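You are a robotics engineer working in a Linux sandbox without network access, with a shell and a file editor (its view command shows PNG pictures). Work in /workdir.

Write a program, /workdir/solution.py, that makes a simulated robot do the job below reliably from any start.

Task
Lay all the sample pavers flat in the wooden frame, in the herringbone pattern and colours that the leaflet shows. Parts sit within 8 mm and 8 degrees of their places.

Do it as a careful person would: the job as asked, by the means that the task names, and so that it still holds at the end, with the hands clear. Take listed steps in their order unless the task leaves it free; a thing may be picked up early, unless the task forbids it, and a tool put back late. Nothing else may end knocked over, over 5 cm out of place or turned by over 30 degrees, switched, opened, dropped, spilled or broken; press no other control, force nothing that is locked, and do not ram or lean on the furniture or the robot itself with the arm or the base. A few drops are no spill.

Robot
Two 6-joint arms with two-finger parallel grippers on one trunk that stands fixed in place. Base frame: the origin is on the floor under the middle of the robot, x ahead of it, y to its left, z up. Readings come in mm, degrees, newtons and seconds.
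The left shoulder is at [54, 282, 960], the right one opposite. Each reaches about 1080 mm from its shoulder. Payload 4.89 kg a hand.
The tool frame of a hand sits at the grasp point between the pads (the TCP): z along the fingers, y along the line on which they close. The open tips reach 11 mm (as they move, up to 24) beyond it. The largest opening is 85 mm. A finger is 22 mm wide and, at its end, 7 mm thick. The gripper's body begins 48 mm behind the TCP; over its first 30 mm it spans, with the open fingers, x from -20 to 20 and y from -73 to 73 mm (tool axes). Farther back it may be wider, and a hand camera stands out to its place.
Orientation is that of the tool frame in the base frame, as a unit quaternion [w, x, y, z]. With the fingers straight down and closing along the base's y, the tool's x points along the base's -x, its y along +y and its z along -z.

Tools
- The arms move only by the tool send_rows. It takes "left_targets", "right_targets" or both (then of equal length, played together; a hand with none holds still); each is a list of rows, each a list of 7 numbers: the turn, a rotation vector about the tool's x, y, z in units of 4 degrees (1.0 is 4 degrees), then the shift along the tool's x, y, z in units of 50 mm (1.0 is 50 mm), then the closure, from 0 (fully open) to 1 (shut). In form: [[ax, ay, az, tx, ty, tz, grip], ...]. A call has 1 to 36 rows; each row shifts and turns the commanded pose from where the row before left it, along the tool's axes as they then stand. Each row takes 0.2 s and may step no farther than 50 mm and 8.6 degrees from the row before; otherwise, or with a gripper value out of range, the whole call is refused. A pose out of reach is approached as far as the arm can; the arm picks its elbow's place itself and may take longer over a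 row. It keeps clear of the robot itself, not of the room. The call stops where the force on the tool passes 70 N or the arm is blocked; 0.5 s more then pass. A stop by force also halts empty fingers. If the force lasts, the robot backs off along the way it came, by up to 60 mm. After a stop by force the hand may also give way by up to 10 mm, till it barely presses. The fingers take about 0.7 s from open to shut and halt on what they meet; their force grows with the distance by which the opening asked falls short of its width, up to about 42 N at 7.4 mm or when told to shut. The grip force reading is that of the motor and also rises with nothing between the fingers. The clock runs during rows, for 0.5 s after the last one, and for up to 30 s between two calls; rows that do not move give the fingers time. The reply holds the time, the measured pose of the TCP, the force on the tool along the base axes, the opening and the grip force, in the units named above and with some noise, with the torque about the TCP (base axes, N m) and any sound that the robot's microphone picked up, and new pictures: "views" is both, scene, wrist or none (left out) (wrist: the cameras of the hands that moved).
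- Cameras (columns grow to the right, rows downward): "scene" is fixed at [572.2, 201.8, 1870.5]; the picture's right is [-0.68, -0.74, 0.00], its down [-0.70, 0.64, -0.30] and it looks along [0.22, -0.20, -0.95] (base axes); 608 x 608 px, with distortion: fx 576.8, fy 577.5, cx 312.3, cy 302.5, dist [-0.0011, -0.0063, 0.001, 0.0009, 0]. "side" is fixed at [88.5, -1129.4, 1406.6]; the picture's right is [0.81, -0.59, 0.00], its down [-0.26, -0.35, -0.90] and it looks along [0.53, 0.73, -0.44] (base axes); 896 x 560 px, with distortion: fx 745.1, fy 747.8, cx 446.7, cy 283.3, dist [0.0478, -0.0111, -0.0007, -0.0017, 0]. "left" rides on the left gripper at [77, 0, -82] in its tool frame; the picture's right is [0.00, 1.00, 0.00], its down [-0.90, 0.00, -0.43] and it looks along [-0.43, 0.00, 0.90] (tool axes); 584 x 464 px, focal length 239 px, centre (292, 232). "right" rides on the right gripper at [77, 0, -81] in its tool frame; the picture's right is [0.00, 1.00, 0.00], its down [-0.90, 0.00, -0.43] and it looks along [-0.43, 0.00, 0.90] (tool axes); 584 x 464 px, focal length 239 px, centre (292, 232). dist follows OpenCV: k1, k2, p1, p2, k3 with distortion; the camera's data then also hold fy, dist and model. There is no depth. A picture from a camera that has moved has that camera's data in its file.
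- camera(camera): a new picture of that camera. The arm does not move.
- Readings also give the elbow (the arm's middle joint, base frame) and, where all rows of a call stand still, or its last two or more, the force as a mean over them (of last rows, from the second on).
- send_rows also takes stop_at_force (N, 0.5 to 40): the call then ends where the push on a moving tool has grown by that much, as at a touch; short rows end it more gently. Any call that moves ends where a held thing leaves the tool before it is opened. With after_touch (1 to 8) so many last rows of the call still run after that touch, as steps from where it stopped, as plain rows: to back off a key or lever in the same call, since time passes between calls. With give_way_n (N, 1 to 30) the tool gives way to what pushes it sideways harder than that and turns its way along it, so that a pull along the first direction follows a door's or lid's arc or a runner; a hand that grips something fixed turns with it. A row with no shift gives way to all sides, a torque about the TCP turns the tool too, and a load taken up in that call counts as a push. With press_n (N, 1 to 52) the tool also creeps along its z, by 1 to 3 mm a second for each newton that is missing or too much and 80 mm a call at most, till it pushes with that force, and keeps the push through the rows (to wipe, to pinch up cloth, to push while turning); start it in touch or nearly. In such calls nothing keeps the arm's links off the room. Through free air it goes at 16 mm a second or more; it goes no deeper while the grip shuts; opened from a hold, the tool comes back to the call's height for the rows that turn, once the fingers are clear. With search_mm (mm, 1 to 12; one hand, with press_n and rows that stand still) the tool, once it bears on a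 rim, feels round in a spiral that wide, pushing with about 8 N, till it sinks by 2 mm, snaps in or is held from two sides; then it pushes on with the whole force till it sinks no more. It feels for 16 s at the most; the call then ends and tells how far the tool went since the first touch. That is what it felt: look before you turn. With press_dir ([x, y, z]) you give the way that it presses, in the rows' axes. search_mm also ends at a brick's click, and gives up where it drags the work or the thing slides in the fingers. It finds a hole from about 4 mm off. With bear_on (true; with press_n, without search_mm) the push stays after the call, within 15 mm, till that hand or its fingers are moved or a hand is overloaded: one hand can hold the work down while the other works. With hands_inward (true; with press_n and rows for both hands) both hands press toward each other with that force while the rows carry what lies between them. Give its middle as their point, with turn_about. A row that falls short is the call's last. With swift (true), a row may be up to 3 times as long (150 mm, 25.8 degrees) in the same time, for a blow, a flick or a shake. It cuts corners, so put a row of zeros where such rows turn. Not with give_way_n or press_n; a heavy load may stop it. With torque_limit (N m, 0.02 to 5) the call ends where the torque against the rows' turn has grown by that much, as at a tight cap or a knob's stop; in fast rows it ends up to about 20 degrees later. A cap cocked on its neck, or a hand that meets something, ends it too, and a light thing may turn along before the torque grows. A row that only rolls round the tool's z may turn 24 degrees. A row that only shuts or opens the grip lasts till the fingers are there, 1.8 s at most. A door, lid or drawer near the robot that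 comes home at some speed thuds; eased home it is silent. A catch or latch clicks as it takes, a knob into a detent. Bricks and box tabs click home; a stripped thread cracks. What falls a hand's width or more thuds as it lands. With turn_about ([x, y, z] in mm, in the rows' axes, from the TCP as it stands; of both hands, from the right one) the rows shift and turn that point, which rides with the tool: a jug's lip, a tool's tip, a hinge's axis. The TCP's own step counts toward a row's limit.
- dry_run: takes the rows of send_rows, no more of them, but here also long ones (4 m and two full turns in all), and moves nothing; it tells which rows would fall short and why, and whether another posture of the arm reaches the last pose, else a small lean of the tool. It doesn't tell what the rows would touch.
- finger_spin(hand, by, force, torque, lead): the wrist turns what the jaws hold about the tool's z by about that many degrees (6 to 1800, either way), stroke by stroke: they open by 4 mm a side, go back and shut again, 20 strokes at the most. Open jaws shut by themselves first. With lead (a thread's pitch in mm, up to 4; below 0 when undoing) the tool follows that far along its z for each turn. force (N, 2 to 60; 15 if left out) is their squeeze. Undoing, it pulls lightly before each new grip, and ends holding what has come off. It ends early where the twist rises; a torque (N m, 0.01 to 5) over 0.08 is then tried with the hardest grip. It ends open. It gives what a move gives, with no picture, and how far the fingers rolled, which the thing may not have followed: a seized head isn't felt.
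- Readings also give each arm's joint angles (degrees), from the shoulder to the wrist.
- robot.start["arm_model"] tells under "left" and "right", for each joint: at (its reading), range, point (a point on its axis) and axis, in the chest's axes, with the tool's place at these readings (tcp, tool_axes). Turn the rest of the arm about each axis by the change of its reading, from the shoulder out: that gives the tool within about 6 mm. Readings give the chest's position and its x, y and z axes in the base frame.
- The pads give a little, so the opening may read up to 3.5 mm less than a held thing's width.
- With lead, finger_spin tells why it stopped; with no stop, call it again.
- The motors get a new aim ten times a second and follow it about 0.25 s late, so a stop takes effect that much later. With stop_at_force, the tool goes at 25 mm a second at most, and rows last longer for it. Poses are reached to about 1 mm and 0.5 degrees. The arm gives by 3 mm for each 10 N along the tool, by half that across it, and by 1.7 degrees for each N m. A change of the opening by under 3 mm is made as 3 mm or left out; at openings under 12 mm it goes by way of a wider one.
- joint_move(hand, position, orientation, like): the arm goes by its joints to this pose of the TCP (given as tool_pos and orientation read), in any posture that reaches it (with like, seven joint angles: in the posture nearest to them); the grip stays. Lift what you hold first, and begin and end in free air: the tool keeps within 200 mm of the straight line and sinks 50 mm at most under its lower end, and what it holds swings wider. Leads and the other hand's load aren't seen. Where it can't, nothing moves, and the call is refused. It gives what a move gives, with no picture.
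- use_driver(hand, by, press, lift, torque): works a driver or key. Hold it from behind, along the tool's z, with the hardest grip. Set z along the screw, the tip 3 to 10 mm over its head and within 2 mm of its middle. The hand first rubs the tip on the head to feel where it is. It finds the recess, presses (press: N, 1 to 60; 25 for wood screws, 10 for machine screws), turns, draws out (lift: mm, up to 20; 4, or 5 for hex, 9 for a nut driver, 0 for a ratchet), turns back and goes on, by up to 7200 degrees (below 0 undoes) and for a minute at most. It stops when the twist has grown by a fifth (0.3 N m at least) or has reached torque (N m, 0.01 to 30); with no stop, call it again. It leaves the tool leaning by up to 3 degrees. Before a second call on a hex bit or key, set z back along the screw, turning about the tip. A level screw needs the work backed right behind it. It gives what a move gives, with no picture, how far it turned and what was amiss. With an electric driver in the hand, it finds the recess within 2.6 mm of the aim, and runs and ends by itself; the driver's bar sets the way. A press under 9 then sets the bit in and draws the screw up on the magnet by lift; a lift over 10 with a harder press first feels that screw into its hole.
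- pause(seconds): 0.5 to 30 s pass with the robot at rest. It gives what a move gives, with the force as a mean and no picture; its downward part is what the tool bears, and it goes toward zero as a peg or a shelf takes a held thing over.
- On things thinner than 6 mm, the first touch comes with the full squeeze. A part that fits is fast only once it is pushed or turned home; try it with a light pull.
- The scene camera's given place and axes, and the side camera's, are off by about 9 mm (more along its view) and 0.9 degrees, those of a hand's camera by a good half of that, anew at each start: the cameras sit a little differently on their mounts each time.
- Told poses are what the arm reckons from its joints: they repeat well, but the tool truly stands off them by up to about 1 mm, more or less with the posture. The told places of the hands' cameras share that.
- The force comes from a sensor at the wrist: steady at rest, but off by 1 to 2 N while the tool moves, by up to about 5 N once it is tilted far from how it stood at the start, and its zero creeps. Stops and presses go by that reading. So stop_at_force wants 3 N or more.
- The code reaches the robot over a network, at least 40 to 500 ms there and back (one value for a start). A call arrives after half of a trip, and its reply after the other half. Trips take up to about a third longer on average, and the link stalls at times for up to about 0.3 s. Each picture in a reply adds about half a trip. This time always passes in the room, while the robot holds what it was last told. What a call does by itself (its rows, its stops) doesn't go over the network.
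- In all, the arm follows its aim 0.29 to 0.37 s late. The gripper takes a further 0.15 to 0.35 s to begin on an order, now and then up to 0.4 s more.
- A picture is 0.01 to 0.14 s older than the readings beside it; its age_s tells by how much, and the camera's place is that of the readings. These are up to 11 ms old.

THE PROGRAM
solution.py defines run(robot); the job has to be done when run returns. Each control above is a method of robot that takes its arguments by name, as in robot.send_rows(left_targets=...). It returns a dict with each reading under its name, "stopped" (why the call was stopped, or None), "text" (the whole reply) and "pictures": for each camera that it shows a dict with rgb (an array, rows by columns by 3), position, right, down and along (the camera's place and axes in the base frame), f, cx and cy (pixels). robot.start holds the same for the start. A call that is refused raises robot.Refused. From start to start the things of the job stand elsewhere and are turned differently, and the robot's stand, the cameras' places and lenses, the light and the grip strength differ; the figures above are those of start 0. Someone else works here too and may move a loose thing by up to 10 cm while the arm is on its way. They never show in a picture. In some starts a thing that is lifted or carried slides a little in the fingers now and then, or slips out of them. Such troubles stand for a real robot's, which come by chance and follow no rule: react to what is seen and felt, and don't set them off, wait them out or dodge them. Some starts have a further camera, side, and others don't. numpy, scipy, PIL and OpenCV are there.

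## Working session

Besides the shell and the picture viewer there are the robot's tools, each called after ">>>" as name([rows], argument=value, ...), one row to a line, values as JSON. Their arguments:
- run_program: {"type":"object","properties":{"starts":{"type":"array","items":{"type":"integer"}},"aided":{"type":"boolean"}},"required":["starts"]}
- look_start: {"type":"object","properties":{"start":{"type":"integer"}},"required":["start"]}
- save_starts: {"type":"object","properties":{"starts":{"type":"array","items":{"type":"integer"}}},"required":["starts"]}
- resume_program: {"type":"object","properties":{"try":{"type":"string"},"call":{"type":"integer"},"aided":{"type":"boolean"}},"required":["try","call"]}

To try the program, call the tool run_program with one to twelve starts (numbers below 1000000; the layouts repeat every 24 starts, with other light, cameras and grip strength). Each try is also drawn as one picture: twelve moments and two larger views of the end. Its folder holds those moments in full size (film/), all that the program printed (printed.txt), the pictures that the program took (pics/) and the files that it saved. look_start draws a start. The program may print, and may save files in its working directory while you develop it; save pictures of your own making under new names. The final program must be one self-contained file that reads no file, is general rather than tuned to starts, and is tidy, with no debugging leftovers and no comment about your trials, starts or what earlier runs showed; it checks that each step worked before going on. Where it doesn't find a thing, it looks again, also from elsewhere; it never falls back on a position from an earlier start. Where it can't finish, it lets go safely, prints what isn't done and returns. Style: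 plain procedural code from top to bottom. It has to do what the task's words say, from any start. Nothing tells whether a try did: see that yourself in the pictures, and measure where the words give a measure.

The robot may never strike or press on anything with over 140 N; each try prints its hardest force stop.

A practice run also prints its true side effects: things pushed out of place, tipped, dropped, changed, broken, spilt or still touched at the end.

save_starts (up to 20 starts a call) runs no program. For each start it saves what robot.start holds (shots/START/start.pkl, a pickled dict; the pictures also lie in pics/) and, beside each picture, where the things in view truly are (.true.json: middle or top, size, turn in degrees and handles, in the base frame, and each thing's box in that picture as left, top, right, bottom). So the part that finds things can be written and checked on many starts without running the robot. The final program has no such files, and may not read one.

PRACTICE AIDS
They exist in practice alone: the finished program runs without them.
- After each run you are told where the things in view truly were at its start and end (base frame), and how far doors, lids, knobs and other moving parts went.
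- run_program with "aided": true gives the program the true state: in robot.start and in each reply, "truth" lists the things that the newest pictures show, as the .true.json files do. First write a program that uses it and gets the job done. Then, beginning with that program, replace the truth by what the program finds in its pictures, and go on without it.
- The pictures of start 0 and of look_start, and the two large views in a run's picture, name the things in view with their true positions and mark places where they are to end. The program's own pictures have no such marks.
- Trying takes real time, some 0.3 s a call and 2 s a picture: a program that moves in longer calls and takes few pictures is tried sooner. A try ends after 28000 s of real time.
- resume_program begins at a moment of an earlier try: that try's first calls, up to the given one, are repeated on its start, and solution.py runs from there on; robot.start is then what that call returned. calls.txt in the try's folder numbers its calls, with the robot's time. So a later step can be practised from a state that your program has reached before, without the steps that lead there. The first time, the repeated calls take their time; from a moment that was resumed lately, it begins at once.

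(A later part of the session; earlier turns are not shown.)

```bash
cd /workdir; cut -c1-200 $(ls -d runs/* | tail -1)/printed.txt | sed 's/  */ /g' | grep -v "frame" | head -120
```

```text
[15] calibrated right [ 0.1 1.98 5.27 0.1 0.03 0.3 3.86 0.91 -4.09 -0.26] 0.9 0.18
[28] calibrated left [ 0.97 -5.57 5.77 -0.09 -0.49 0.25 1.42 -0.1 -0.26 0. ] 0.84 0.22
[28] survey [795.85 -49.98 748.57] -90.05 [ -8.79 -33.48 -8.62 -1.65 0.34 0.12] 19
[30] plan 0 left grey [637.65 84.45 750.57] 38.06 1.0 0.68 None
[35] held 0.75 63 [ 0.55 -0.21 -0.56 0.05 1.56 -0.08]
[37] held 0.65 63 [-0.45 0.45 0.49 -0.08 1.1 0.18]
[39] release 0 4.5 [ 0.27 0.24 4.27 0.09 -0.02 -0.08]
[43] laid 0 0.89 81 [ 0.21 -0.13 0. 0. 0. -0.6 ]
[45] plan 1 left beige [ 644.35 -220.02 750.57] 95.93 1.0 0.86 None
[50] held 0.98 98 [ 0.5 -0.06 -0.36 -0.34 -0.71 0.02]
[52] held 0.97 98 [-0.11 0.14 -0.83 -0.19 -0.65 -0.09]
[54] release 1 10.0 [-0.61 0.31 9.5 -0.18 0.37 -0.02]
[58] laid 1 0.83 109 [-1.77 0.1 0. 0. 0. -2.72]
[60] plan 2 left beige [939.83 178.23 750.57] 128.74 1.0 0.9 None
[65] held 0.98 98 [ 0.93 -0.21 -0.95 0.05 -0.98 0.07]
[67] held 0.88 97 [-0.24 0.08 1.36 -0.13 -1.15 -0.24]
[69] release 2 12.5 [ 0.33 0. 12.01 -0.3 -0.08 0.23]
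[73] laid 2 0.7 111 [-0.11 0.19 0. 0. 0. -1.09]
[76] plan 3 right red [ 767.25 -288.36 750.57] 3.91 1.0 0.78 None
[81] held 0.98 98 [ 0.52 0.16 -1.11 0.11 -0.72 -0.04]
[83] held 0.9 98 [-0.89 -0.64 -0.37 -0.04 -0.65 -0.23]
[85] TOUCH 3 18.64 10.0
[88] held 0.89 98 [ 0.1 0.02 -0.05 -0.12 -0.16 0.16]
[90] TOUCH 3 18.5 10.0
[93] held 0.9 99 [-0.11 0.06 0.08 -0.09 -0.05 -0.08]
[95] release 3 10.5 [-0.07 0.27 10.57 0.29 0.12 0.02]
[99] laid 3 0.66 109 [-0.6 0.29 0. 0. 0. 0.28]
[102] plan 4 left red [722.4 221.89 750.57] 103.88 1.0 0.92 None
[107] held 0.99 99 [ 0.59 -0.49 -0.85 -0.37 -0.98 -0.11]
[109] held 0.86 99 [-0.15 0.29 -0.47 0.18 -0.19 0.11]
[111] TOUCH 4 19.37 9.0
[114] held 0.85 97 [-0.15 -0.31 0.46 0.01 -0.16 0.02]
[116] TOUCH 4 19.53 9.5
[119] held 0.87 98 [ 0.19 0.2 -0.31 -0.13 -0.01 -0.11]
[121] TOUCH 4 18.92 9.0
[128] plan 4 left red [641.88 38.72 750.57] 90.05 1.0 0.84 None
[133] held 1.0 98 [ 0.91 -0.08 -1.09 -0.17 -0.74 -0.07]
[135] held 0.86 97 [-0.24 -0.26 -0.44 -0.19 -0.46 0.02]
[137] TOUCH 4 18.67 9.5
[140] held 0.86 98 [ 0.18 0.1 0.05 0.25 -0.17 -0.02]
[142] TOUCH 4 19.03 9.5
[145] held 0.82 98 [-0.14 -0.11 0.24 0.12 0.06 0.1 ]
[147] TOUCH 4 18.97 10.0
[154] plan 4 left red [642.56 38.62 750.57] 89.73 1.0 0.81 None
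[159] held 0.99 99 [ 0.99 -0.01 -1.04 -0.22 -0.36 0.15]
[161] held 0.82 97 [-0.05 -0.31 -0.33 -0.16 -0.55 -0.05]
[163] TOUCH 4 19.43 10.0
[166] held 0.84 99 [ 0.05 0.18 0.01 0.1 -0.04 0.07]
[168] TOUCH 4 19.03 9.5
[171] held 0.88 98 [-0.18 -0.36 -0.03 -0.14 -0.13 0.03]
[173] TOUCH 4 19.3 9.5
[180] plan 4 left red [642.75 37. 750.57] 90.01 1.0 0.85 None
[185] held 0.95 99 [ 0.36 -0.19 -1.1 -0.19 -0.71 0.07]
[187] held 0.85 97 [-0.28 -0.17 -0.22 -0.19 -0.58 0.02]
[189] TOUCH 4 18.79 9.5
[192] held 0.84 97 [ 0.25 0.04 0.07 0.02 -0.09 0.05]
[194] TOUCH 4 19.06 9.5
[197] held 0.86 97 [ 0.16 0.01 0.13 -0.05 -0.09 -0.06]
[199] TOUCH 4 19.09 10.0
[206] plan 4 left red [641.8 37.97 750.57] 90.35 1.0 0.84 None
[211] held 1.0 98 [ 0.59 -0.16 -1.12 -0.19 -0.68 -0.12]
[213] held 0.89 98 [ 0.01 -0.36 -0.39 0. -0.66 0.07]
[215] TOUCH 4 19.07 9.5
[218] held 0.86 99 [ 0.2 0.45 0.13 0.29 -0.1 -0.02]
[220] TOUCH 4 18.8 9.5
[223] held 0.82 99 [-0.11 -0.01 -0.02 0.19 0.21 0.01]
[225] TOUCH 4 19.17 10.0
[232] plan 4 left red [642.54 38.35 750.57] 90.16 1.0 0.86 None
[237] held 0.97 97 [ 0.37 -0.51 -0.98 0.09 -0.94 -0.1 ]
[239] held 0.85 98 [-0.1 0.3 -0.36 -0.15 -0.42 0.06]
[241] TOUCH 4 18.75 9.0
[244] held 0.85 98 [ 0.04 -0.09 0.15 -0.11 -0.08 -0.01]
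[246] TOUCH 4 18.61 9.5
[249] held 0.85 98 [-0.24 0.06 -0.15 -0.07 0.05 -0.1 ]
[251] TOUCH 4 19.06 9.5
[258] plan 4 left red [641.74 37.56 750.57] 90.67 1.0 0.74 None
[263] held 0.95 97 [ 0.4 -0.41 -1.23 -0.27 -0.5 0.04]
[265] held 0.87 97 [ 0.21 0.03 -0.07 -0.09 -0.68 0.09]
[267] TOUCH 4 18.9 10.0
[270] held 0.88 97 [-0.23 0.11 0.21 0.04 0.01 -0.05]
[272] TOUCH 4 19.0 10.5
[275] held 0.88 98 [ 0.52 -0.07 -0.33 -0.06 -0.07 -0.01]
[277] release 4 10.0 [-0.52 -0.47 9.67 0.12 0.05 -0.37]
[281] laid 4 0.65 81 [-1.95 -0.72 0. 0. 0. -0.78]
[283] plan 5 left grey [789.35 169.35 750.57] 7.26 0.85 0.68 None
[288] held 0.72 64 [ 1.24 -0.32 -0.75 -0.05 2.08 -0.26]
[290] held 0.97 63 [-0.22 0.51 -0.64 0.06 -2.61 -0.04]
[292] release 5 9.5 [ 0.03 0.13 9.31 0.08 -0.23 -0.24]
[296] laid 5 0.85 81 [ 1.14 1.38 0. 0. 0. -1.31]
[298] plan 6 left grey [621.21 159.3 750.57] 85.08 1.0 0.85 None
[303] held 0.84 63 [ 0.81 -0.07 -1.17 0.15 -1.26 -0.27]
[305] held 0.95 63 [ 0.12 0.28 -0.3 0.06 -0.13 -0.2 ]
[307] release 6 10.0 [ 0.31 0.23 10.21 0.13 -0.02 0.03]
[311] laid 6 0.72 64 [-1.55 0.06 0. 0. 0. 0.03]
[313] plan 7 left red [744.54 362.87 750.57] 99.9 1.0 0.81 None
[318] held 0.99 97 [ 0.38 -0.66 -1.33 -0.28 -1.16 -0. ]
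[320] held 0.86 98 [ 0.42 0.21 0.1 -0.15 -0.07 -0.1 ]
[322] release 7 9.5 [ 0.3 -0.1 10.26 -0.11 -0.26 -0.21]
[326] laid 7 0.56 87 [-0.77 1.32 0. 0. 0. 0.83]
[329] plan 8 right red [ 935.25 -323.09 750.57] 57.66 1.0 0.85 None
[334] held 0.98 99 [ 0.71 -0.36 -1.38 -0.21 -0.85 0.19]
[336] held 0.89 98 [-0.61 -0.05 0.3 0.08 -0.22 0.43]
[338] release 8 10.5 [-0.05 -0.65 10.4 -0.03 0.25 -0.14]
[342] laid 8 0.72 109 [-0.06 -0.93 0. 0. 0. -0.46]
[345] plan 9 left beige [845.21 280.4 750.57] 67.63 1.0 0.89 None
[350] held 0.9 96 [ 0.72 0.22 -1.01 0.05 -0.65 -0.01]
[352] held 0.96 96 [-0.22 0.15 0.14 -0.21 -0.1 -0.2 ]
[354] release 9 10.5 [ 0.59 0.32 10.51 -0.04 -0.3 -0.05]
[358] laid 9 0.81 93 [-0.41 -1. 0. 0. 0. -0.4 ]
[361] plan 10 right beige [ 661.9 -439.75 750.57] 119.78 1.0 0.9 None
[366] held 0.91 97 [-0.22 0.42 -0.27 -0.01 -0.59 -0.01]
[368] held 0.79 97 [ 0.46 -0.13 -0.41 0.14 -0.13 0.09]
[370] release 10 10.0 [-0.04 -0.43 9.63 0.02 0.43 -0.1 ]
[374] laid 10 0.78 109 [ 0.56 -0.49 0. 0. 0. -1.45]
[376] plan 11 right beige [ 957.31 -474.16 750.57] 21.29 1.0 0.92 None
[381] held 0.97 98 [ 0.09 -0.17 -0.6 0.03 -0.71 -0.03]
[383] held 0.83 98 [ 0.03 0.34 -0.66 0.23 -0.54 0.12]
[385] release 11 10.0 [ 0.18 0.33 10.04 0.26 0.12 0.25]
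[389] laid 11 0.77 109 [-0.59 -0.53 0. 0. 0. -0.27]
[392] plan 12 left red [946.74 341.32 750.57] 104.28 1.0 0.83 None
```

```bash
cd /workdir; ls; ls dev; wc -l dev/p*.py dev/dbg.py; cat dev/build.sh; cat dev/p1_head.py dev/p2_see.py
```

```text
__pycache__
dev
pics
runs
shots
solution.py
start0
v
base0.py
build.sh
col.py
dbg.py
fitframe.py
mont.py
p1_head.py
p2_see.py
p3_fit.py
p4_hand.py
p5_world.py
p6_act.py
t_col2.py
t_frame.py
t_hand.py
t_lab.py
t_leaf.py
  132 dev/p1_head.py
   82 dev/p2_see.py
  202 dev/p3_fit.py
  123 dev/p4_hand.py
  285 dev/p5_world.py
  311 dev/p6_act.py
   32 dev/dbg.py
 1167 total
cd /workdir; cat dev/p[1-9]_*.py dev/dbg.py $1 > solution.py; python3 -m py_compile solution.py
"""Lay the sample pavers in the wooden frame, in the herringbone pattern of the leaflet.

Lengths are in mm and angles in degrees. A pose is a 4 x 4 matrix in the base frame.
"""
import functools
import itertools
from types import SimpleNamespace as Record

import cv2
import numpy as np
from scipy.optimize import least_squares, linear_sum_assignment
from scipy.spatial.transform import Rotation

# ---------------------------------------------------------------- the kit

HALF_SIZE = {"red": np.array([40.75, 20.0, 12.0]),
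             "beige": np.array([40.75, 20.0, 12.0]),
             "grey": np.array([20.0, 20.0, 12.0])}
THICK = 24.0            # of a paver
PITCH = 41.5            # of the pattern's grid
ROUNDING = 1.5          # radius of the edges of pavers and rails

# The frame's own axes start in the middle of the sand bed, with x to the right
# and y away from whoever stands at the label.
FRAME_INNER = np.array([167.0, 84.0])
FRAME_OUTER = np.array([187.0, 104.0])
RAIL_TOP = 16.0         # over the bed
BED_HEIGHT = 10.0       # over the table

# The leaflet's steps in their order: colour, then column and row of the paver's middle
# on the 8 x 4 grid, counted from the far left. Red lies along the frame, beige across it.
PATTERN = [("grey", 0, 0), ("beige", 1, 0.5), ("beige", 0, 1.5),
           ("red", 0.5, 3), ("red", 1.5, 2), ("grey", 2, 0),
           ("grey", 2, 3), ("red", 2.5, 1), ("red", 3.5, 0),
           ("beige", 3, 2.5), ("beige", 4, 1.5), ("beige", 5, 0.5),
           ("red", 4.5, 3), ("grey", 6, 0), ("grey", 7, 0),
           ("red", 6.5, 1), ("red", 5.5, 2), ("grey", 6, 3), ("beige", 7, 2.5)]

# Colours as log(R / G) and log(B / G), each less that of the table top.
HUES = {"table": (0.0, 0.0), "red": (0.88, -0.07), "beige": (0.27, -0.15),
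        "grey": (0.14, 0.14), "wood": (0.44, -0.42), "blue": (-0.07, 0.58)}
LABEL = {name: index for index, name in enumerate([*HUES, "white", "hidden"])}

# The stretch in front of the robot where the search for the kit begins.
WORK_LOW, WORK_HIGH, WORK_HEIGHT = np.array([450.0, -850.0]), np.array([1300.0, 850.0]), 740.0

# ---------------------------------------------------------------- geometry

CORNERS = np.array(list(itertools.product((-1.0, 1.0), repeat=3)))


def make_pose(place, yaw=0.0):
    pose = np.eye(4)
    cos, sin = np.cos(np.radians(yaw)), np.sin(np.radians(yaw))
    pose[:2, :2] = [[cos, -sin], [sin, cos]]
    pose[:3, 3] = place
    return pose


def twist(six):
    """The pose for a shift (first three numbers) and a rotation vector (last three)."""
    pose = np.eye(4)
    pose[:3, :3] = cv2.Rodrigues(np.radians(np.asarray(six[3:], float)))[0]
    pose[:3, 3] = six[:3]
    return pose


def untwist(pose):
    return np.array([*pose[:3, 3], *Rotation.from_matrix(pose[:3, :3]).as_rotvec(degrees=True)])


def inverse(pose):
    return np.linalg.inv(pose)


def apply(pose, points):
    return np.asarray(points) @ pose[:3, :3].T + pose[:3, 3]


def shifted(pose, by):
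    return make_pose(by) @ pose


def yaw_of(pose):
    return np.degrees(np.arctan2(pose[1, 0], pose[0, 0]))


def wrap(angle, period=360.0):
    return (angle + period / 2) % period - period / 2


def unit(vectors):
    return vectors / np.maximum(np.linalg.norm(vectors, axis=-1, keepdims=True), 1e-9)


def grid(*axes):
    return np.stack(np.meshgrid(*axes, indexing="ij"), -1).reshape(-1, len(axes))


def make_box(pose, half, colour=None):
    return Record(pose=pose, half=np.asarray(half, float), colour=colour)


def make_paver(colour, pose):
    return make_box(pose, HALF_SIZE[colour], colour)


def corners_of(box):
    return apply(box.pose, CORNERS * box.half)


def distance_to(box, points):
    """Signed distance of points from a box."""
    beyond = np.abs(apply(inverse(box.pose), points)) - box.half
    return np.linalg.norm(np.maximum(beyond, 0), axis=-1) + np.minimum(beyond.max(-1), 0)


def rails_of(frame):
    """The frame's two long and two short rails."""
    middle, half = (FRAME_OUTER + FRAME_INNER) / 2, (FRAME_OUTER - FRAME_INNER) / 2
    level, height = (RAIL_TOP - BED_HEIGHT) / 2, (RAIL_TOP + BED_HEIGHT) / 2
    return ([make_box(frame @ make_pose([0, side * middle[1], level]), [FRAME_OUTER[0], half[1], height], "wood")
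             for side in (-1, 1)]
            + [make_box(frame @ make_pose([side * middle[0], 0, level]), [half[0], FRAME_INNER[1], height], "wood")
               for side in (-1, 1)])


def slot_pose(slot):
    """Where a paver of the pattern belongs, in the frame's axes."""
    colour, column, row = PATTERN[slot]
    return make_pose([(column - 3.5) * PITCH, (1.5 - row) * PITCH, THICK / 2], 90 if colour == "beige" else 0)


# ---------------------------------------------------------------- pictures

def project(view, points):
    """Pixels and depths of points."""
    local = (np.asarray(points) - view.pose[:3, 3]) @ view.pose[:3, :3]
    return local[..., :2] / np.maximum(local[..., 2:], 1.0) * view.focal + view.centre, local[..., 2]


def back_project(view, pixels, height):
    """Where the rays through pixels meet a level plane."""
    flat = (np.asarray(pixels, float) - view.centre) / view.focal
    rays = np.concatenate([flat, np.ones_like(flat[..., :1])], -1) @ view.pose[:3, :3].T
    return view.pose[:3, 3] + rays * (height - view.pose[2, 3]) / np.minimum(rays[..., 2:], -0.02)


def pixel_values(view, image, points, outside):
    pixels, depth = project(view, points)
    column, row = np.rint(np.clip(pixels, -1, 1e4)).astype(int).T
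    inside = (depth.T > 1) & (column >= 0) & (row >= 0) & (column < image.shape[1]) & (row < image.shape[0])
    values = image[row * inside, column * inside]
    values[~inside] = outside
    return values.T


def labels_at(view, points):
    return pixel_values(view, view.labels, points, LABEL["hidden"])


def outline_mask(view, points, grow=0):
    """The pixels inside the convex outline of points."""
    mask = np.zeros(view.rgb.shape[:2], np.uint8)
    pixels, depth = project(view, points)
    if (depth > 1).sum() >= 3:
        hull = cv2.convexHull(np.rint(np.clip(pixels[depth > 1], -2e4, 2e4) * 8).astype(np.int32))
        cv2.fillConvexPoly(mask, hull, 1, shift=3)
        if grow:
            cv2.polylines(mask, [hull], True, 1, 2 * grow + 1, shift=3)
    return mask > 0


def hues_of(rgb):
    rgb = rgb + 2.0
    return np.log(rgb[..., [0, 2]] / rgb[..., [1]])


def table_colour(view, frame):
    """The commonest colour on the work area round the frame."""
    spots = grid(np.arange(600.0, 1100, 5), np.arange(-600.0, 600, 5), [WORK_HEIGHT])
    if frame is not None:
        spots = spots[distance_to(make_box(frame, [*FRAME_OUTER, 500]), spots) > 20]
    colours = pixel_values(view, cv2.blur(view.rgb, (5, 5)), spots, 0).T
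    colours = colours[colours[:, 1] > 0.6 * np.percentile(colours[:, 1], 95) * 0.6 + 10]
    hues = hues_of(colours)
    trials = hues[::max(1, len(hues) // 200)]
    near = np.linalg.norm(hues - trials[:, None], axis=2) < 0.05
    peak = hues[near[near.sum(1).argmax()]].mean(0)
    return np.median(colours[np.linalg.norm(hues - peak, axis=1) < 0.08], axis=0)


def raw_view(picture):
    """A picture as a pinhole camera would have taken it."""
    focal = np.array([picture["f"], picture.get("fy", picture["f"])], float)
    centre = np.array([picture["cx"], picture["cy"]], float) - 0.5
    rgb = np.asarray(picture["rgb"])[..., :3].astype(np.float32)
    if picture.get("dist") is not None:
        matrix = np.array([[focal[0], 0, centre[0]], [0, focal[1], centre[1]], [0, 0, 1]])
        rgb = cv2.undistort(rgb, matrix, np.asarray(picture["dist"], float))
    pose = make_pose(picture["position"])
    pose[:3, :3] = Rotation.from_matrix(np.array([picture[axis] for axis in ("right", "down", "along")]).T).as_matrix()
    return Record(rgb=rgb, focal=focal, centre=centre, told=pose, pose=pose)


def label_view(view, table):
    """Name each pixel's colour, and prepare the channels in which edges are measured."""
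    smooth = cv2.GaussianBlur(view.rgb, (0, 0), 1.0)
    hues = hues_of(smooth) - hues_of(table)
    view.labels = np.argmin([np.sum((hues - np.float32(hue)) ** 2, axis=2) for hue in HUES.values()], axis=0).astype(np.uint8)
    view.labels[(view.labels == LABEL["grey"]) & (smooth[..., 1] > 1.1 * table[1])] = LABEL["white"]
    view.labels[smooth.max(2) == 0] = LABEL["hidden"]
    red, green, blue = np.moveaxis(cv2.GaussianBlur(view.rgb, (0, 0), 0.7) / table, 2, 0)
    view.channels = np.dstack([red - green, blue - green, 0.3 * green]).astype(np.float32)
```

```bash
cd /workdir; cat dev/p3_fit.py dev/p4_hand.py
```

```text
# ---------------------------------------------------------------- fitting shapes to pictures

def solve(residuals, spread, scale, start=None, steps=4):
    """Robust least squares. The unknowns are expected within their spread; those with none stay at 0."""
    spread = np.asarray(spread, float)
    free = np.flatnonzero(spread)
    values = np.zeros(len(spread)) if start is None else start.copy()
    for _ in range(steps):
        errors = residuals(values)
        slopes = np.array([residuals(values + 0.01 * row) - errors for row in np.eye(len(spread))[free]]).T / 0.01
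        weighted = slopes.T / (scale ** 2 + errors ** 2)
        prior = 1 / spread[free] ** 2
        values[free] -= np.linalg.solve(weighted @ slopes + np.diag(prior), weighted @ errors + prior * values[free])
    return values


def edge_samples(half, counts):
    """Points along a box's twelve edges, and the normals of the two faces that meet at each."""
    points, firsts, seconds = [], [], []
    for along in range(3):
        run = np.outer((np.arange(counts[along]) + 0.5) / counts[along] * 2 - 1, np.eye(3)[along])
        for signs in itertools.product((-1, 1), repeat=2):
            first, second = np.eye(3)[[(along + 1) % 3, (along + 2) % 3]] * np.array(signs)[:, None]
            points.append((run + first + second) * half)
            firsts.append(np.broadcast_to(first, run.shape))
            seconds.append(np.broadcast_to(second, run.shape))
    return np.vstack(points), np.vstack(firsts), np.vstack(seconds)


def hidden_by(boxes, eye, points):
    """Which points have one of the boxes between them and the eye."""
    hidden = np.zeros(len(points), bool)
    for box in boxes:
        into = inverse(box.pose)
        origin = apply(into, eye)
        rays = apply(into, points) - origin + 1e-9
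        near, far = np.sort([(-box.half - origin) / rays, (box.half - origin) / rays], axis=0)
        hidden |= (near.max(1) < far.min(1)) & (near.max(1) < 1) & (far.min(1) > 0)
    return hidden


def visible_edges(view, box, others, creases):
    """Points on the outline of a rounded box, if asked also on the edges inside it, and their directions."""
    eye = apply(inverse(box.pose), view.pose[:3, 3])
    spacing = max(2.5, 4 * np.linalg.norm(eye) / view.focal[0])
    core = np.maximum(box.half - ROUNDING, 0.1)
    points, first, second = edge_samples(core, np.ceil(2 * core / spacing).astype(int))
    along, sight = np.cross(first, second), eye - points
    faces = (np.sum(sight * first, 1) > 0).astype(int) + (np.sum(sight * second, 1) > 0)
    outward = unit(np.cross(along, sight))
    outward *= np.sign(np.sum(outward * (first + second), 1))[:, None]
    outward[faces == 2] = unit(first + second)[faces == 2]
    points = apply(box.pose, points + ROUNDING * outward)
    along, outward = along @ box.pose[:3, :3].T, outward @ box.pose[:3, :3].T
    margin = 1.5 * np.linalg.norm(eye) / view.focal[0] * outward
    keep = (faces == 1) | (faces == 2) & creases
    keep[keep] = ((labels_at(view, points[keep]) != LABEL["hidden"])
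                  & ~hidden_by(others, view.pose[:3, 3], (points - margin)[keep]))
    return points[keep], along[keep], faces[keep] == 2


def trace(view, box, others, reach, creases=False):
    """Find in the picture, within reach pixels, the edges that a box should show."""
    points, along, inner = visible_edges(view, box, others, creases)
    seen = Record(view=view, points=apply(inverse(box.pose), points), inner=inner,
                  pixels=np.zeros((0, 2)), normals=np.zeros((0, 2)), found=np.zeros(0, bool))
    if len(points) == 0:
        return seen
    pixels = project(view, points)[0]
    tangents = unit(project(view, points + along)[0] - pixels)
    seen.normals = tangents[:, ::-1] * [1, -1]
    offsets = np.arange(-np.ceil(reach) - 1, np.ceil(reach) + 1.1, 0.5)
    lines = pixels[:, None] + seen.normals[:, None] * offsets[:, None]
    profiles = sum(cv2.remap(view.channels, np.float32(lines + tangents[:, None] * aside), None, cv2.INTER_LINEAR,
                             borderMode=cv2.BORDER_REPLICATE) for aside in (-2, -1, 0, 1, 2)) / 5
    contrast = np.linalg.norm(profiles[:, 2:] - profiles[:, :-2], axis=2)
    before, middle, after = contrast[:, :-2], contrast[:, 1:-1], contrast[:, 2:]
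    peaks = np.where((middle >= before) & (middle > after), middle, 0)
    best = np.arange(len(points)), np.argmax(np.minimum(peaks, 0.25) * np.exp(-(offsets[2:-2] / reach) ** 2), axis=1)
    fine = 0.25 * (before[best] - after[best]) / np.minimum(before[best] - 2 * middle[best] + after[best], -1e-9)
    seen.found = peaks[best] > 0.02
    seen.pixels = pixels + seen.normals * np.where(seen.found, offsets[2:-2][best[1]] + fine, 0)[:, None]
    return seen


def edge_errors(seen, pose):
    """How many pixels the traced edges lie off those of the box at a pose."""
    errors = np.sum((project(seen.view, apply(pose, seen.points))[0] - seen.pixels) * seen.normals, 1)
    return errors * seen.found * np.where(seen.inner, 0.5, 1.0)


def fit(views, boxes, others, spread, reaches, creases=False):
    """Move a rigid group of boxes onto its edges in the views; spread is in the axes of the first box.

    Returns the first box's new pose, the share of the edges that agree, and how many points were tried."""
    origin = boxes[0].pose
    mounts = [inverse(origin) @ box.pose for box in boxes]
    values = np.zeros(6)
    for reach in reaches:
        moved = [make_box(origin @ twist(values) @ mount, box.half) for box, mount in zip(boxes, mounts)]
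        traces = [(trace(view, box, others + [part for part in moved if part is not box], reach, creases), mount)
                  for view in views for box, mount in zip(moved, mounts)]
        traces = [(seen, mount) for seen, mount in traces if len(seen.points)]
        if not traces:
            return origin, 0.0, 0

        def residuals(trial):
            pose = origin @ twist(trial)
            return np.concatenate([edge_errors(seen, pose @ mount) for seen, mount in traces])

        values = solve(residuals, spread, 0.2 * reach, values, steps=3)
    found = np.concatenate([seen.found for seen, _ in traces])
    return origin @ twist(values), np.mean(found & (np.abs(residuals(values)) < 0.8)), len(found)


def match(view, patch, half, poses, margin):
    """For each pose of a box, from -1 to 1: how well it fills a patch of the picture and ends where that ends."""
    signs, first, second = edge_samples(np.ones(3), np.clip(half // 8, 1, 8).astype(int))
    eyes = np.einsum("nji,nj->ni", poses[:, :3, :3], view.pose[:3, 3] - poses[:, :3, 3])
    on_outline = (eyes @ first.T > np.abs(first) @ half) != (eyes @ second.T > np.abs(second) @ half)

    def values(points):
        return pixel_values(view, patch, points @ poses[:, :3, :3].transpose(0, 2, 1) + poses[:, None, :3, 3], 0.5)

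    inside = values(signs * np.maximum(half - margin, 0)).mean(1)
    return inside - np.sum(values(signs * (half + margin)) * on_outline, 1) / np.maximum(on_outline.sum(1), 1)


def level_poses(places, yaws):
    poses = np.tile(np.array([make_pose([0, 0, 0], yaw) for yaw in yaws]), (len(places), 1, 1))
    poses[:, :3, 3] = np.repeat(places, len(yaws), axis=0)
    return poses


def patches_of(mask, least):
    """The connected patches of a mask that have at least so many pixels, the largest first."""
    count, numbers, stats, _ = cv2.connectedComponentsWithStats(mask.astype(np.uint8), connectivity=4)
    order = sorted(range(1, count), key=lambda number: -stats[number, cv2.CC_STAT_AREA])
    return [numbers == number for number in order if stats[number, cv2.CC_STAT_AREA] >= least]


def middle_of(patch):
    return np.argwhere(patch).mean(0)[::-1]


# ---------------------------------------------------------------- finding the frame and the leaflet

def fit_frame(views, frame, others, spread, reaches):
    rails = rails_of(frame)
    bed = make_box(frame @ make_pose([0, 0, -BED_HEIGHT]), [*(FRAME_INNER + 1), BED_HEIGHT])
    return fit(views, [make_box(frame @ make_pose([0, 0, 0]), [0, 0, 0])] + rails, others + [bed], spread, reaches)


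def find_frame(view, height):
    """The frame's pose from one view, or None; height is where the table top is expected."""
    step = 4.0
    xs, ys = (np.arange(low, high, step) for low, high in zip(WORK_LOW, WORK_HIGH))
    level = height + BED_HEIGHT
    wood = (labels_at(view, grid(xs, ys, [level + RAIL_TOP])) == LABEL["wood"]).reshape(len(xs), len(ys))
    span = np.arange(-60, 61) * step
    best = (0.0,)
    for yaw in range(-180, 0, 3):
        beyond = (np.abs(grid(span, span) @ make_pose([0, 0, 0], yaw)[:2, :2]) - (FRAME_INNER + FRAME_OUTER) / 2).max(1)
        rail, beside = np.abs(beyond) < 9, np.abs(np.abs(beyond) - 25) < 8
        kernel = (rail / rail.sum() - beside / beside.sum()).reshape(len(span), len(span))
        scores = cv2.filter2D(np.float32(wood), -1, np.float32(kernel), borderType=cv2.BORDER_CONSTANT)
        i, j = np.unravel_index(scores.argmax(), scores.shape)
        best = max(best, (scores[i, j], xs[i], ys[j], yaw))
    if best[0] < 0.25:
        return None
    frame, share, _ = fit_frame([view], make_pose([*best[1:3], level], best[3]), [], [20, 20, 20, 0, 0, 5], (6, 4, 3, 2))
    label = grid(np.arange(-40.0, 41, 4), [-97, -94, -91], [RAIL_TOP])
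    bare = [np.mean(labels_at(view, apply(frame, label * [side, side, 1])) == LABEL["wood"]) for side in (1, -1)]
    if share < 0.4 or abs(bare[0] - bare[1]) < 0.3:
        return None
    return frame if bare[0] < bare[1] else frame @ make_pose([0, 0, 0], 180)


def leaflet_boxes(foot):
    """The leaning leaflet and its prop, from the pose of the middle of its lower edge."""
    return [make_box(foot @ twist([0, 0, 3, 0, 30, 0]) @ make_pose([1.5, 0, 148.5]), [1.5, 210, 148.5], "white"),
            make_box(foot @ make_pose([125, 0, 40]), [75, 185, 40], "white")]


def find_leaflet(view, height):
    """The pose of the middle of the leaflet's lower edge, or None."""
    board = leaflet_boxes(np.eye(4))[0]
    white = cv2.morphologyEx(np.uint8(view.labels == LABEL["white"]), cv2.MORPH_CLOSE, np.ones((3, 3)))
    best_score, best = 0.6, None
    for patch in patches_of(white, 1500)[:6]:
        hull = cv2.convexHull(np.argwhere(patch)[:, ::-1].astype(np.int32))
        filled = cv2.fillConvexPoly(np.zeros(patch.shape, np.float32), hull, 1.0)
        foot = make_pose(back_project(view, middle_of(filled), height + board.pose[2, 3]) - board.pose[:3, 3])
        for step in (20.0, 8.0, 3.0):
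            around = np.arange(-3, 4) * step
            feet = level_poses(foot[:3, 3] + grid(around, around, [0]), yaw_of(foot) + around / 2)
            scores = match(view, cv2.GaussianBlur(filled, (0, 0), step / 3), board.half, feet @ board.pose, 10)
            foot = feet[scores.argmax()]
        if scores.max() > best_score:
            best_score, best = scores.max(), foot
    return best

# ---------------------------------------------------------------- the hand and the arm

ARM_LENGTH, ARM_OFFSET, WRIST_LINK, TOOL_LENGTH = 817.0, 134.0, 100.0, 242.0
WIDE, READY, RELEASE, SHUT = 85.0, 52.0, 47.0, 0.0       # openings of the gripper
FINGERS_DOWN = np.diag([-1.0, 1.0, -1.0, 1.0])


def tip_reach(width):
    """How far the fingertips stand beyond the TCP."""
    return np.interp(width, [0, 20, 40, 50, 60, 70, 85], [23.7, 23.7, 22.0, 20.5, 18.5, 16.0, 11.0])


def gripper_parts(width):
    """The corners of convex pieces that cover the gripper, in the tool's axes."""
    tip, inner = tip_reach(width), width / 2
    parts = [np.vstack([grid([-21, 21], [-36, 36], [-50, -85]), grid([-38, 38], [-20, 20], [-66, -85])])]
    for side in (-1, 1):
        parts += [grid([-11, 11], [side * inner, side * (inner + 7.5)], [tip, tip - 40]),
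                  np.vstack([grid([-8, 8], [side * inner, side * (inner + 11)], [tip - 9]),
                             grid([-14, 14], [side * (inner - 1), side * (inner + 22)], [tip - 48])]),
                  np.vstack([grid([-20, 20], [side * (inner + 1), side * (inner + 15)], [tip - 44]),
                             grid([-14, 14], [side * (inner + 34)], [tip - 54]),
                             grid([-20, 20], [side * 8, side * 68], [-85])])]
    return parts


@functools.lru_cache
def hand_points(width):
    """Points all over the hand with its camera, closest together on the pads, in the tool's axes."""
    tip, inner = tip_reach(width), width / 2
    pads = grid(np.linspace(-11, 11, 9), [-inner - 7.5, -inner, inner, inner + 7.5], [tip, tip - 7, tip - 16])
    camera = grid([40, 60, 85, 110], [-25, 0, 25], [-66, -95, -125])
    body = grid([-60, -30, 0, 30], [-45, 0, 45], [-90, -130, -170])
    return np.vstack([pads, camera, body, *gripper_parts(width)])


def tool_pose(place, yaw, lean=(0.0, 0.0)):
    """Fingers down and the camera behind, as seen along yaw; then tipped by the level rotation vector lean."""
    return twist([*place, *lean, 0]) @ make_pose([0, 0, 0], yaw) @ FINGERS_DOWN


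def posture(arm, pose):
    """For a tool pose: the length that the arm has to spare, its heading, and the angle of its last joint."""
    fingers = pose[:3, 2]
    wrist = pose[:3, 3] - TOOL_LENGTH * fingers - arm.base
    heading = np.arctan2(wrist[1], wrist[0]) + arm.side * np.arcsin(min(1, ARM_OFFSET / np.hypot(*wrist[:2])))
    across = np.array([-np.sin(heading), np.cos(heading), 0])
    outward = unit(np.cross(fingers, across))
    links = wrist - WRIST_LINK * outward
    spare = ARM_LENGTH - np.linalg.norm(links - (links @ across) * across)
    return spare, np.degrees(heading), np.degrees(np.arctan2(-pose[:3, 1] @ outward, -pose[:3, 0] @ outward))


def reachable(arm, pose, spare=4.0):
    left_over, _, roll = posture(arm, pose)
    return left_over >= spare and abs(roll) <= 168


def coordinates(arm, pose):
    """Place, yaw and lean of a tool pose, with the yaw inside the last joint's range."""
    axis = np.cross([0, 0, -1], pose[:3, 2])
    lean = unit(axis) * np.degrees(np.arctan2(np.linalg.norm(axis), -pose[2, 2]))
    _, heading, roll = posture(arm, pose)
    yaw = yaw_of(twist([0, 0, 0, *-lean]) @ pose @ FINGERS_DOWN)
    return np.array([*pose[:3, 3], heading + roll + wrap(yaw - heading - roll), *lean[:2]])


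def path_through(arm, poses, stride):
    """The poses on straight lines from the arm's aim through the given ones, a row of send_rows apart."""
    marks = [coordinates(arm, pose) for pose in (arm.aim, *poses)]
    path = []
    for start, end in zip(marks, marks[1:]):
        change = end - start
        count = max(np.linalg.norm(change[:3]) / stride, (abs(change[3]) + np.linalg.norm(change[4:])) / 8, 1)
        path += [tool_pose(mark[:3], mark[3], mark[4:]) for mark in np.linspace(start, end, int(np.ceil(count)) + 1)[1:]]
    return path


def take_readings(job, reply):
    for arm in job.arms:
        if arm.name + "_tool_pos" in reply:
            w, x, y, z = reply[arm.name + "_orientation"]
            told = make_pose(reply[arm.name + "_tool_pos"])
            told[:3, :3] = Rotation.from_quat([x, y, z, w]).as_matrix()
            arm.pose = shifted(told, arm.offset)
            arm.width = reply[arm.name + "_gripper_width"]


def move(job, arm, poses, opening=None, stride=48.0, rest=0, **options):
    """Move a hand through poses, then rest for some rows. Returns why it was stopped, or None.

    Rows count from the pose last commanded. That is kept as the arm's aim, and drawn toward the readings."""
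    if opening is not None:
        arm.opening = opening
    closure = float(1 - arm.opening / WIDE)
    path = path_through(arm, poses, stride)
    path += [path[-1] if path else arm.aim] * rest
    for first in range(0, len(path), 36):
        part = path[first:first + 36]
        steps = [untwist(inverse(start) @ end) for start, end in zip([arm.aim] + part, part)]
        rows = [[*np.round(step[3:] / 4, 6).tolist(), *np.round(step[:3] / 50, 6).tolist(), closure] for step in steps]
        reply = job.robot.send_rows(**{arm.name + "_targets": rows}, **options)
        take_readings(job, reply)
        miss = untwist(inverse(part[-1]) @ arm.pose)
        if reply["stopped"] or np.abs(miss).max() > 4:
            arm.aim, arm.readings = arm.pose, 1
            if reply["stopped"]:
                return reply["stopped"]
        else:
            arm.readings += 1
            arm.aim = part[-1] @ twist(miss * max(0.15, 1 / arm.readings))
    return None


def set_opening(job, arm, opening):
    return move(job, arm, [], opening, rest=1)


def feel_down(job, arm, pose, force=5.0):
    """Go slowly to a pose. Returns whether something was touched on the way."""
    return move(job, arm, [pose], stride=4.0, stop_at_force=force) is not None
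```

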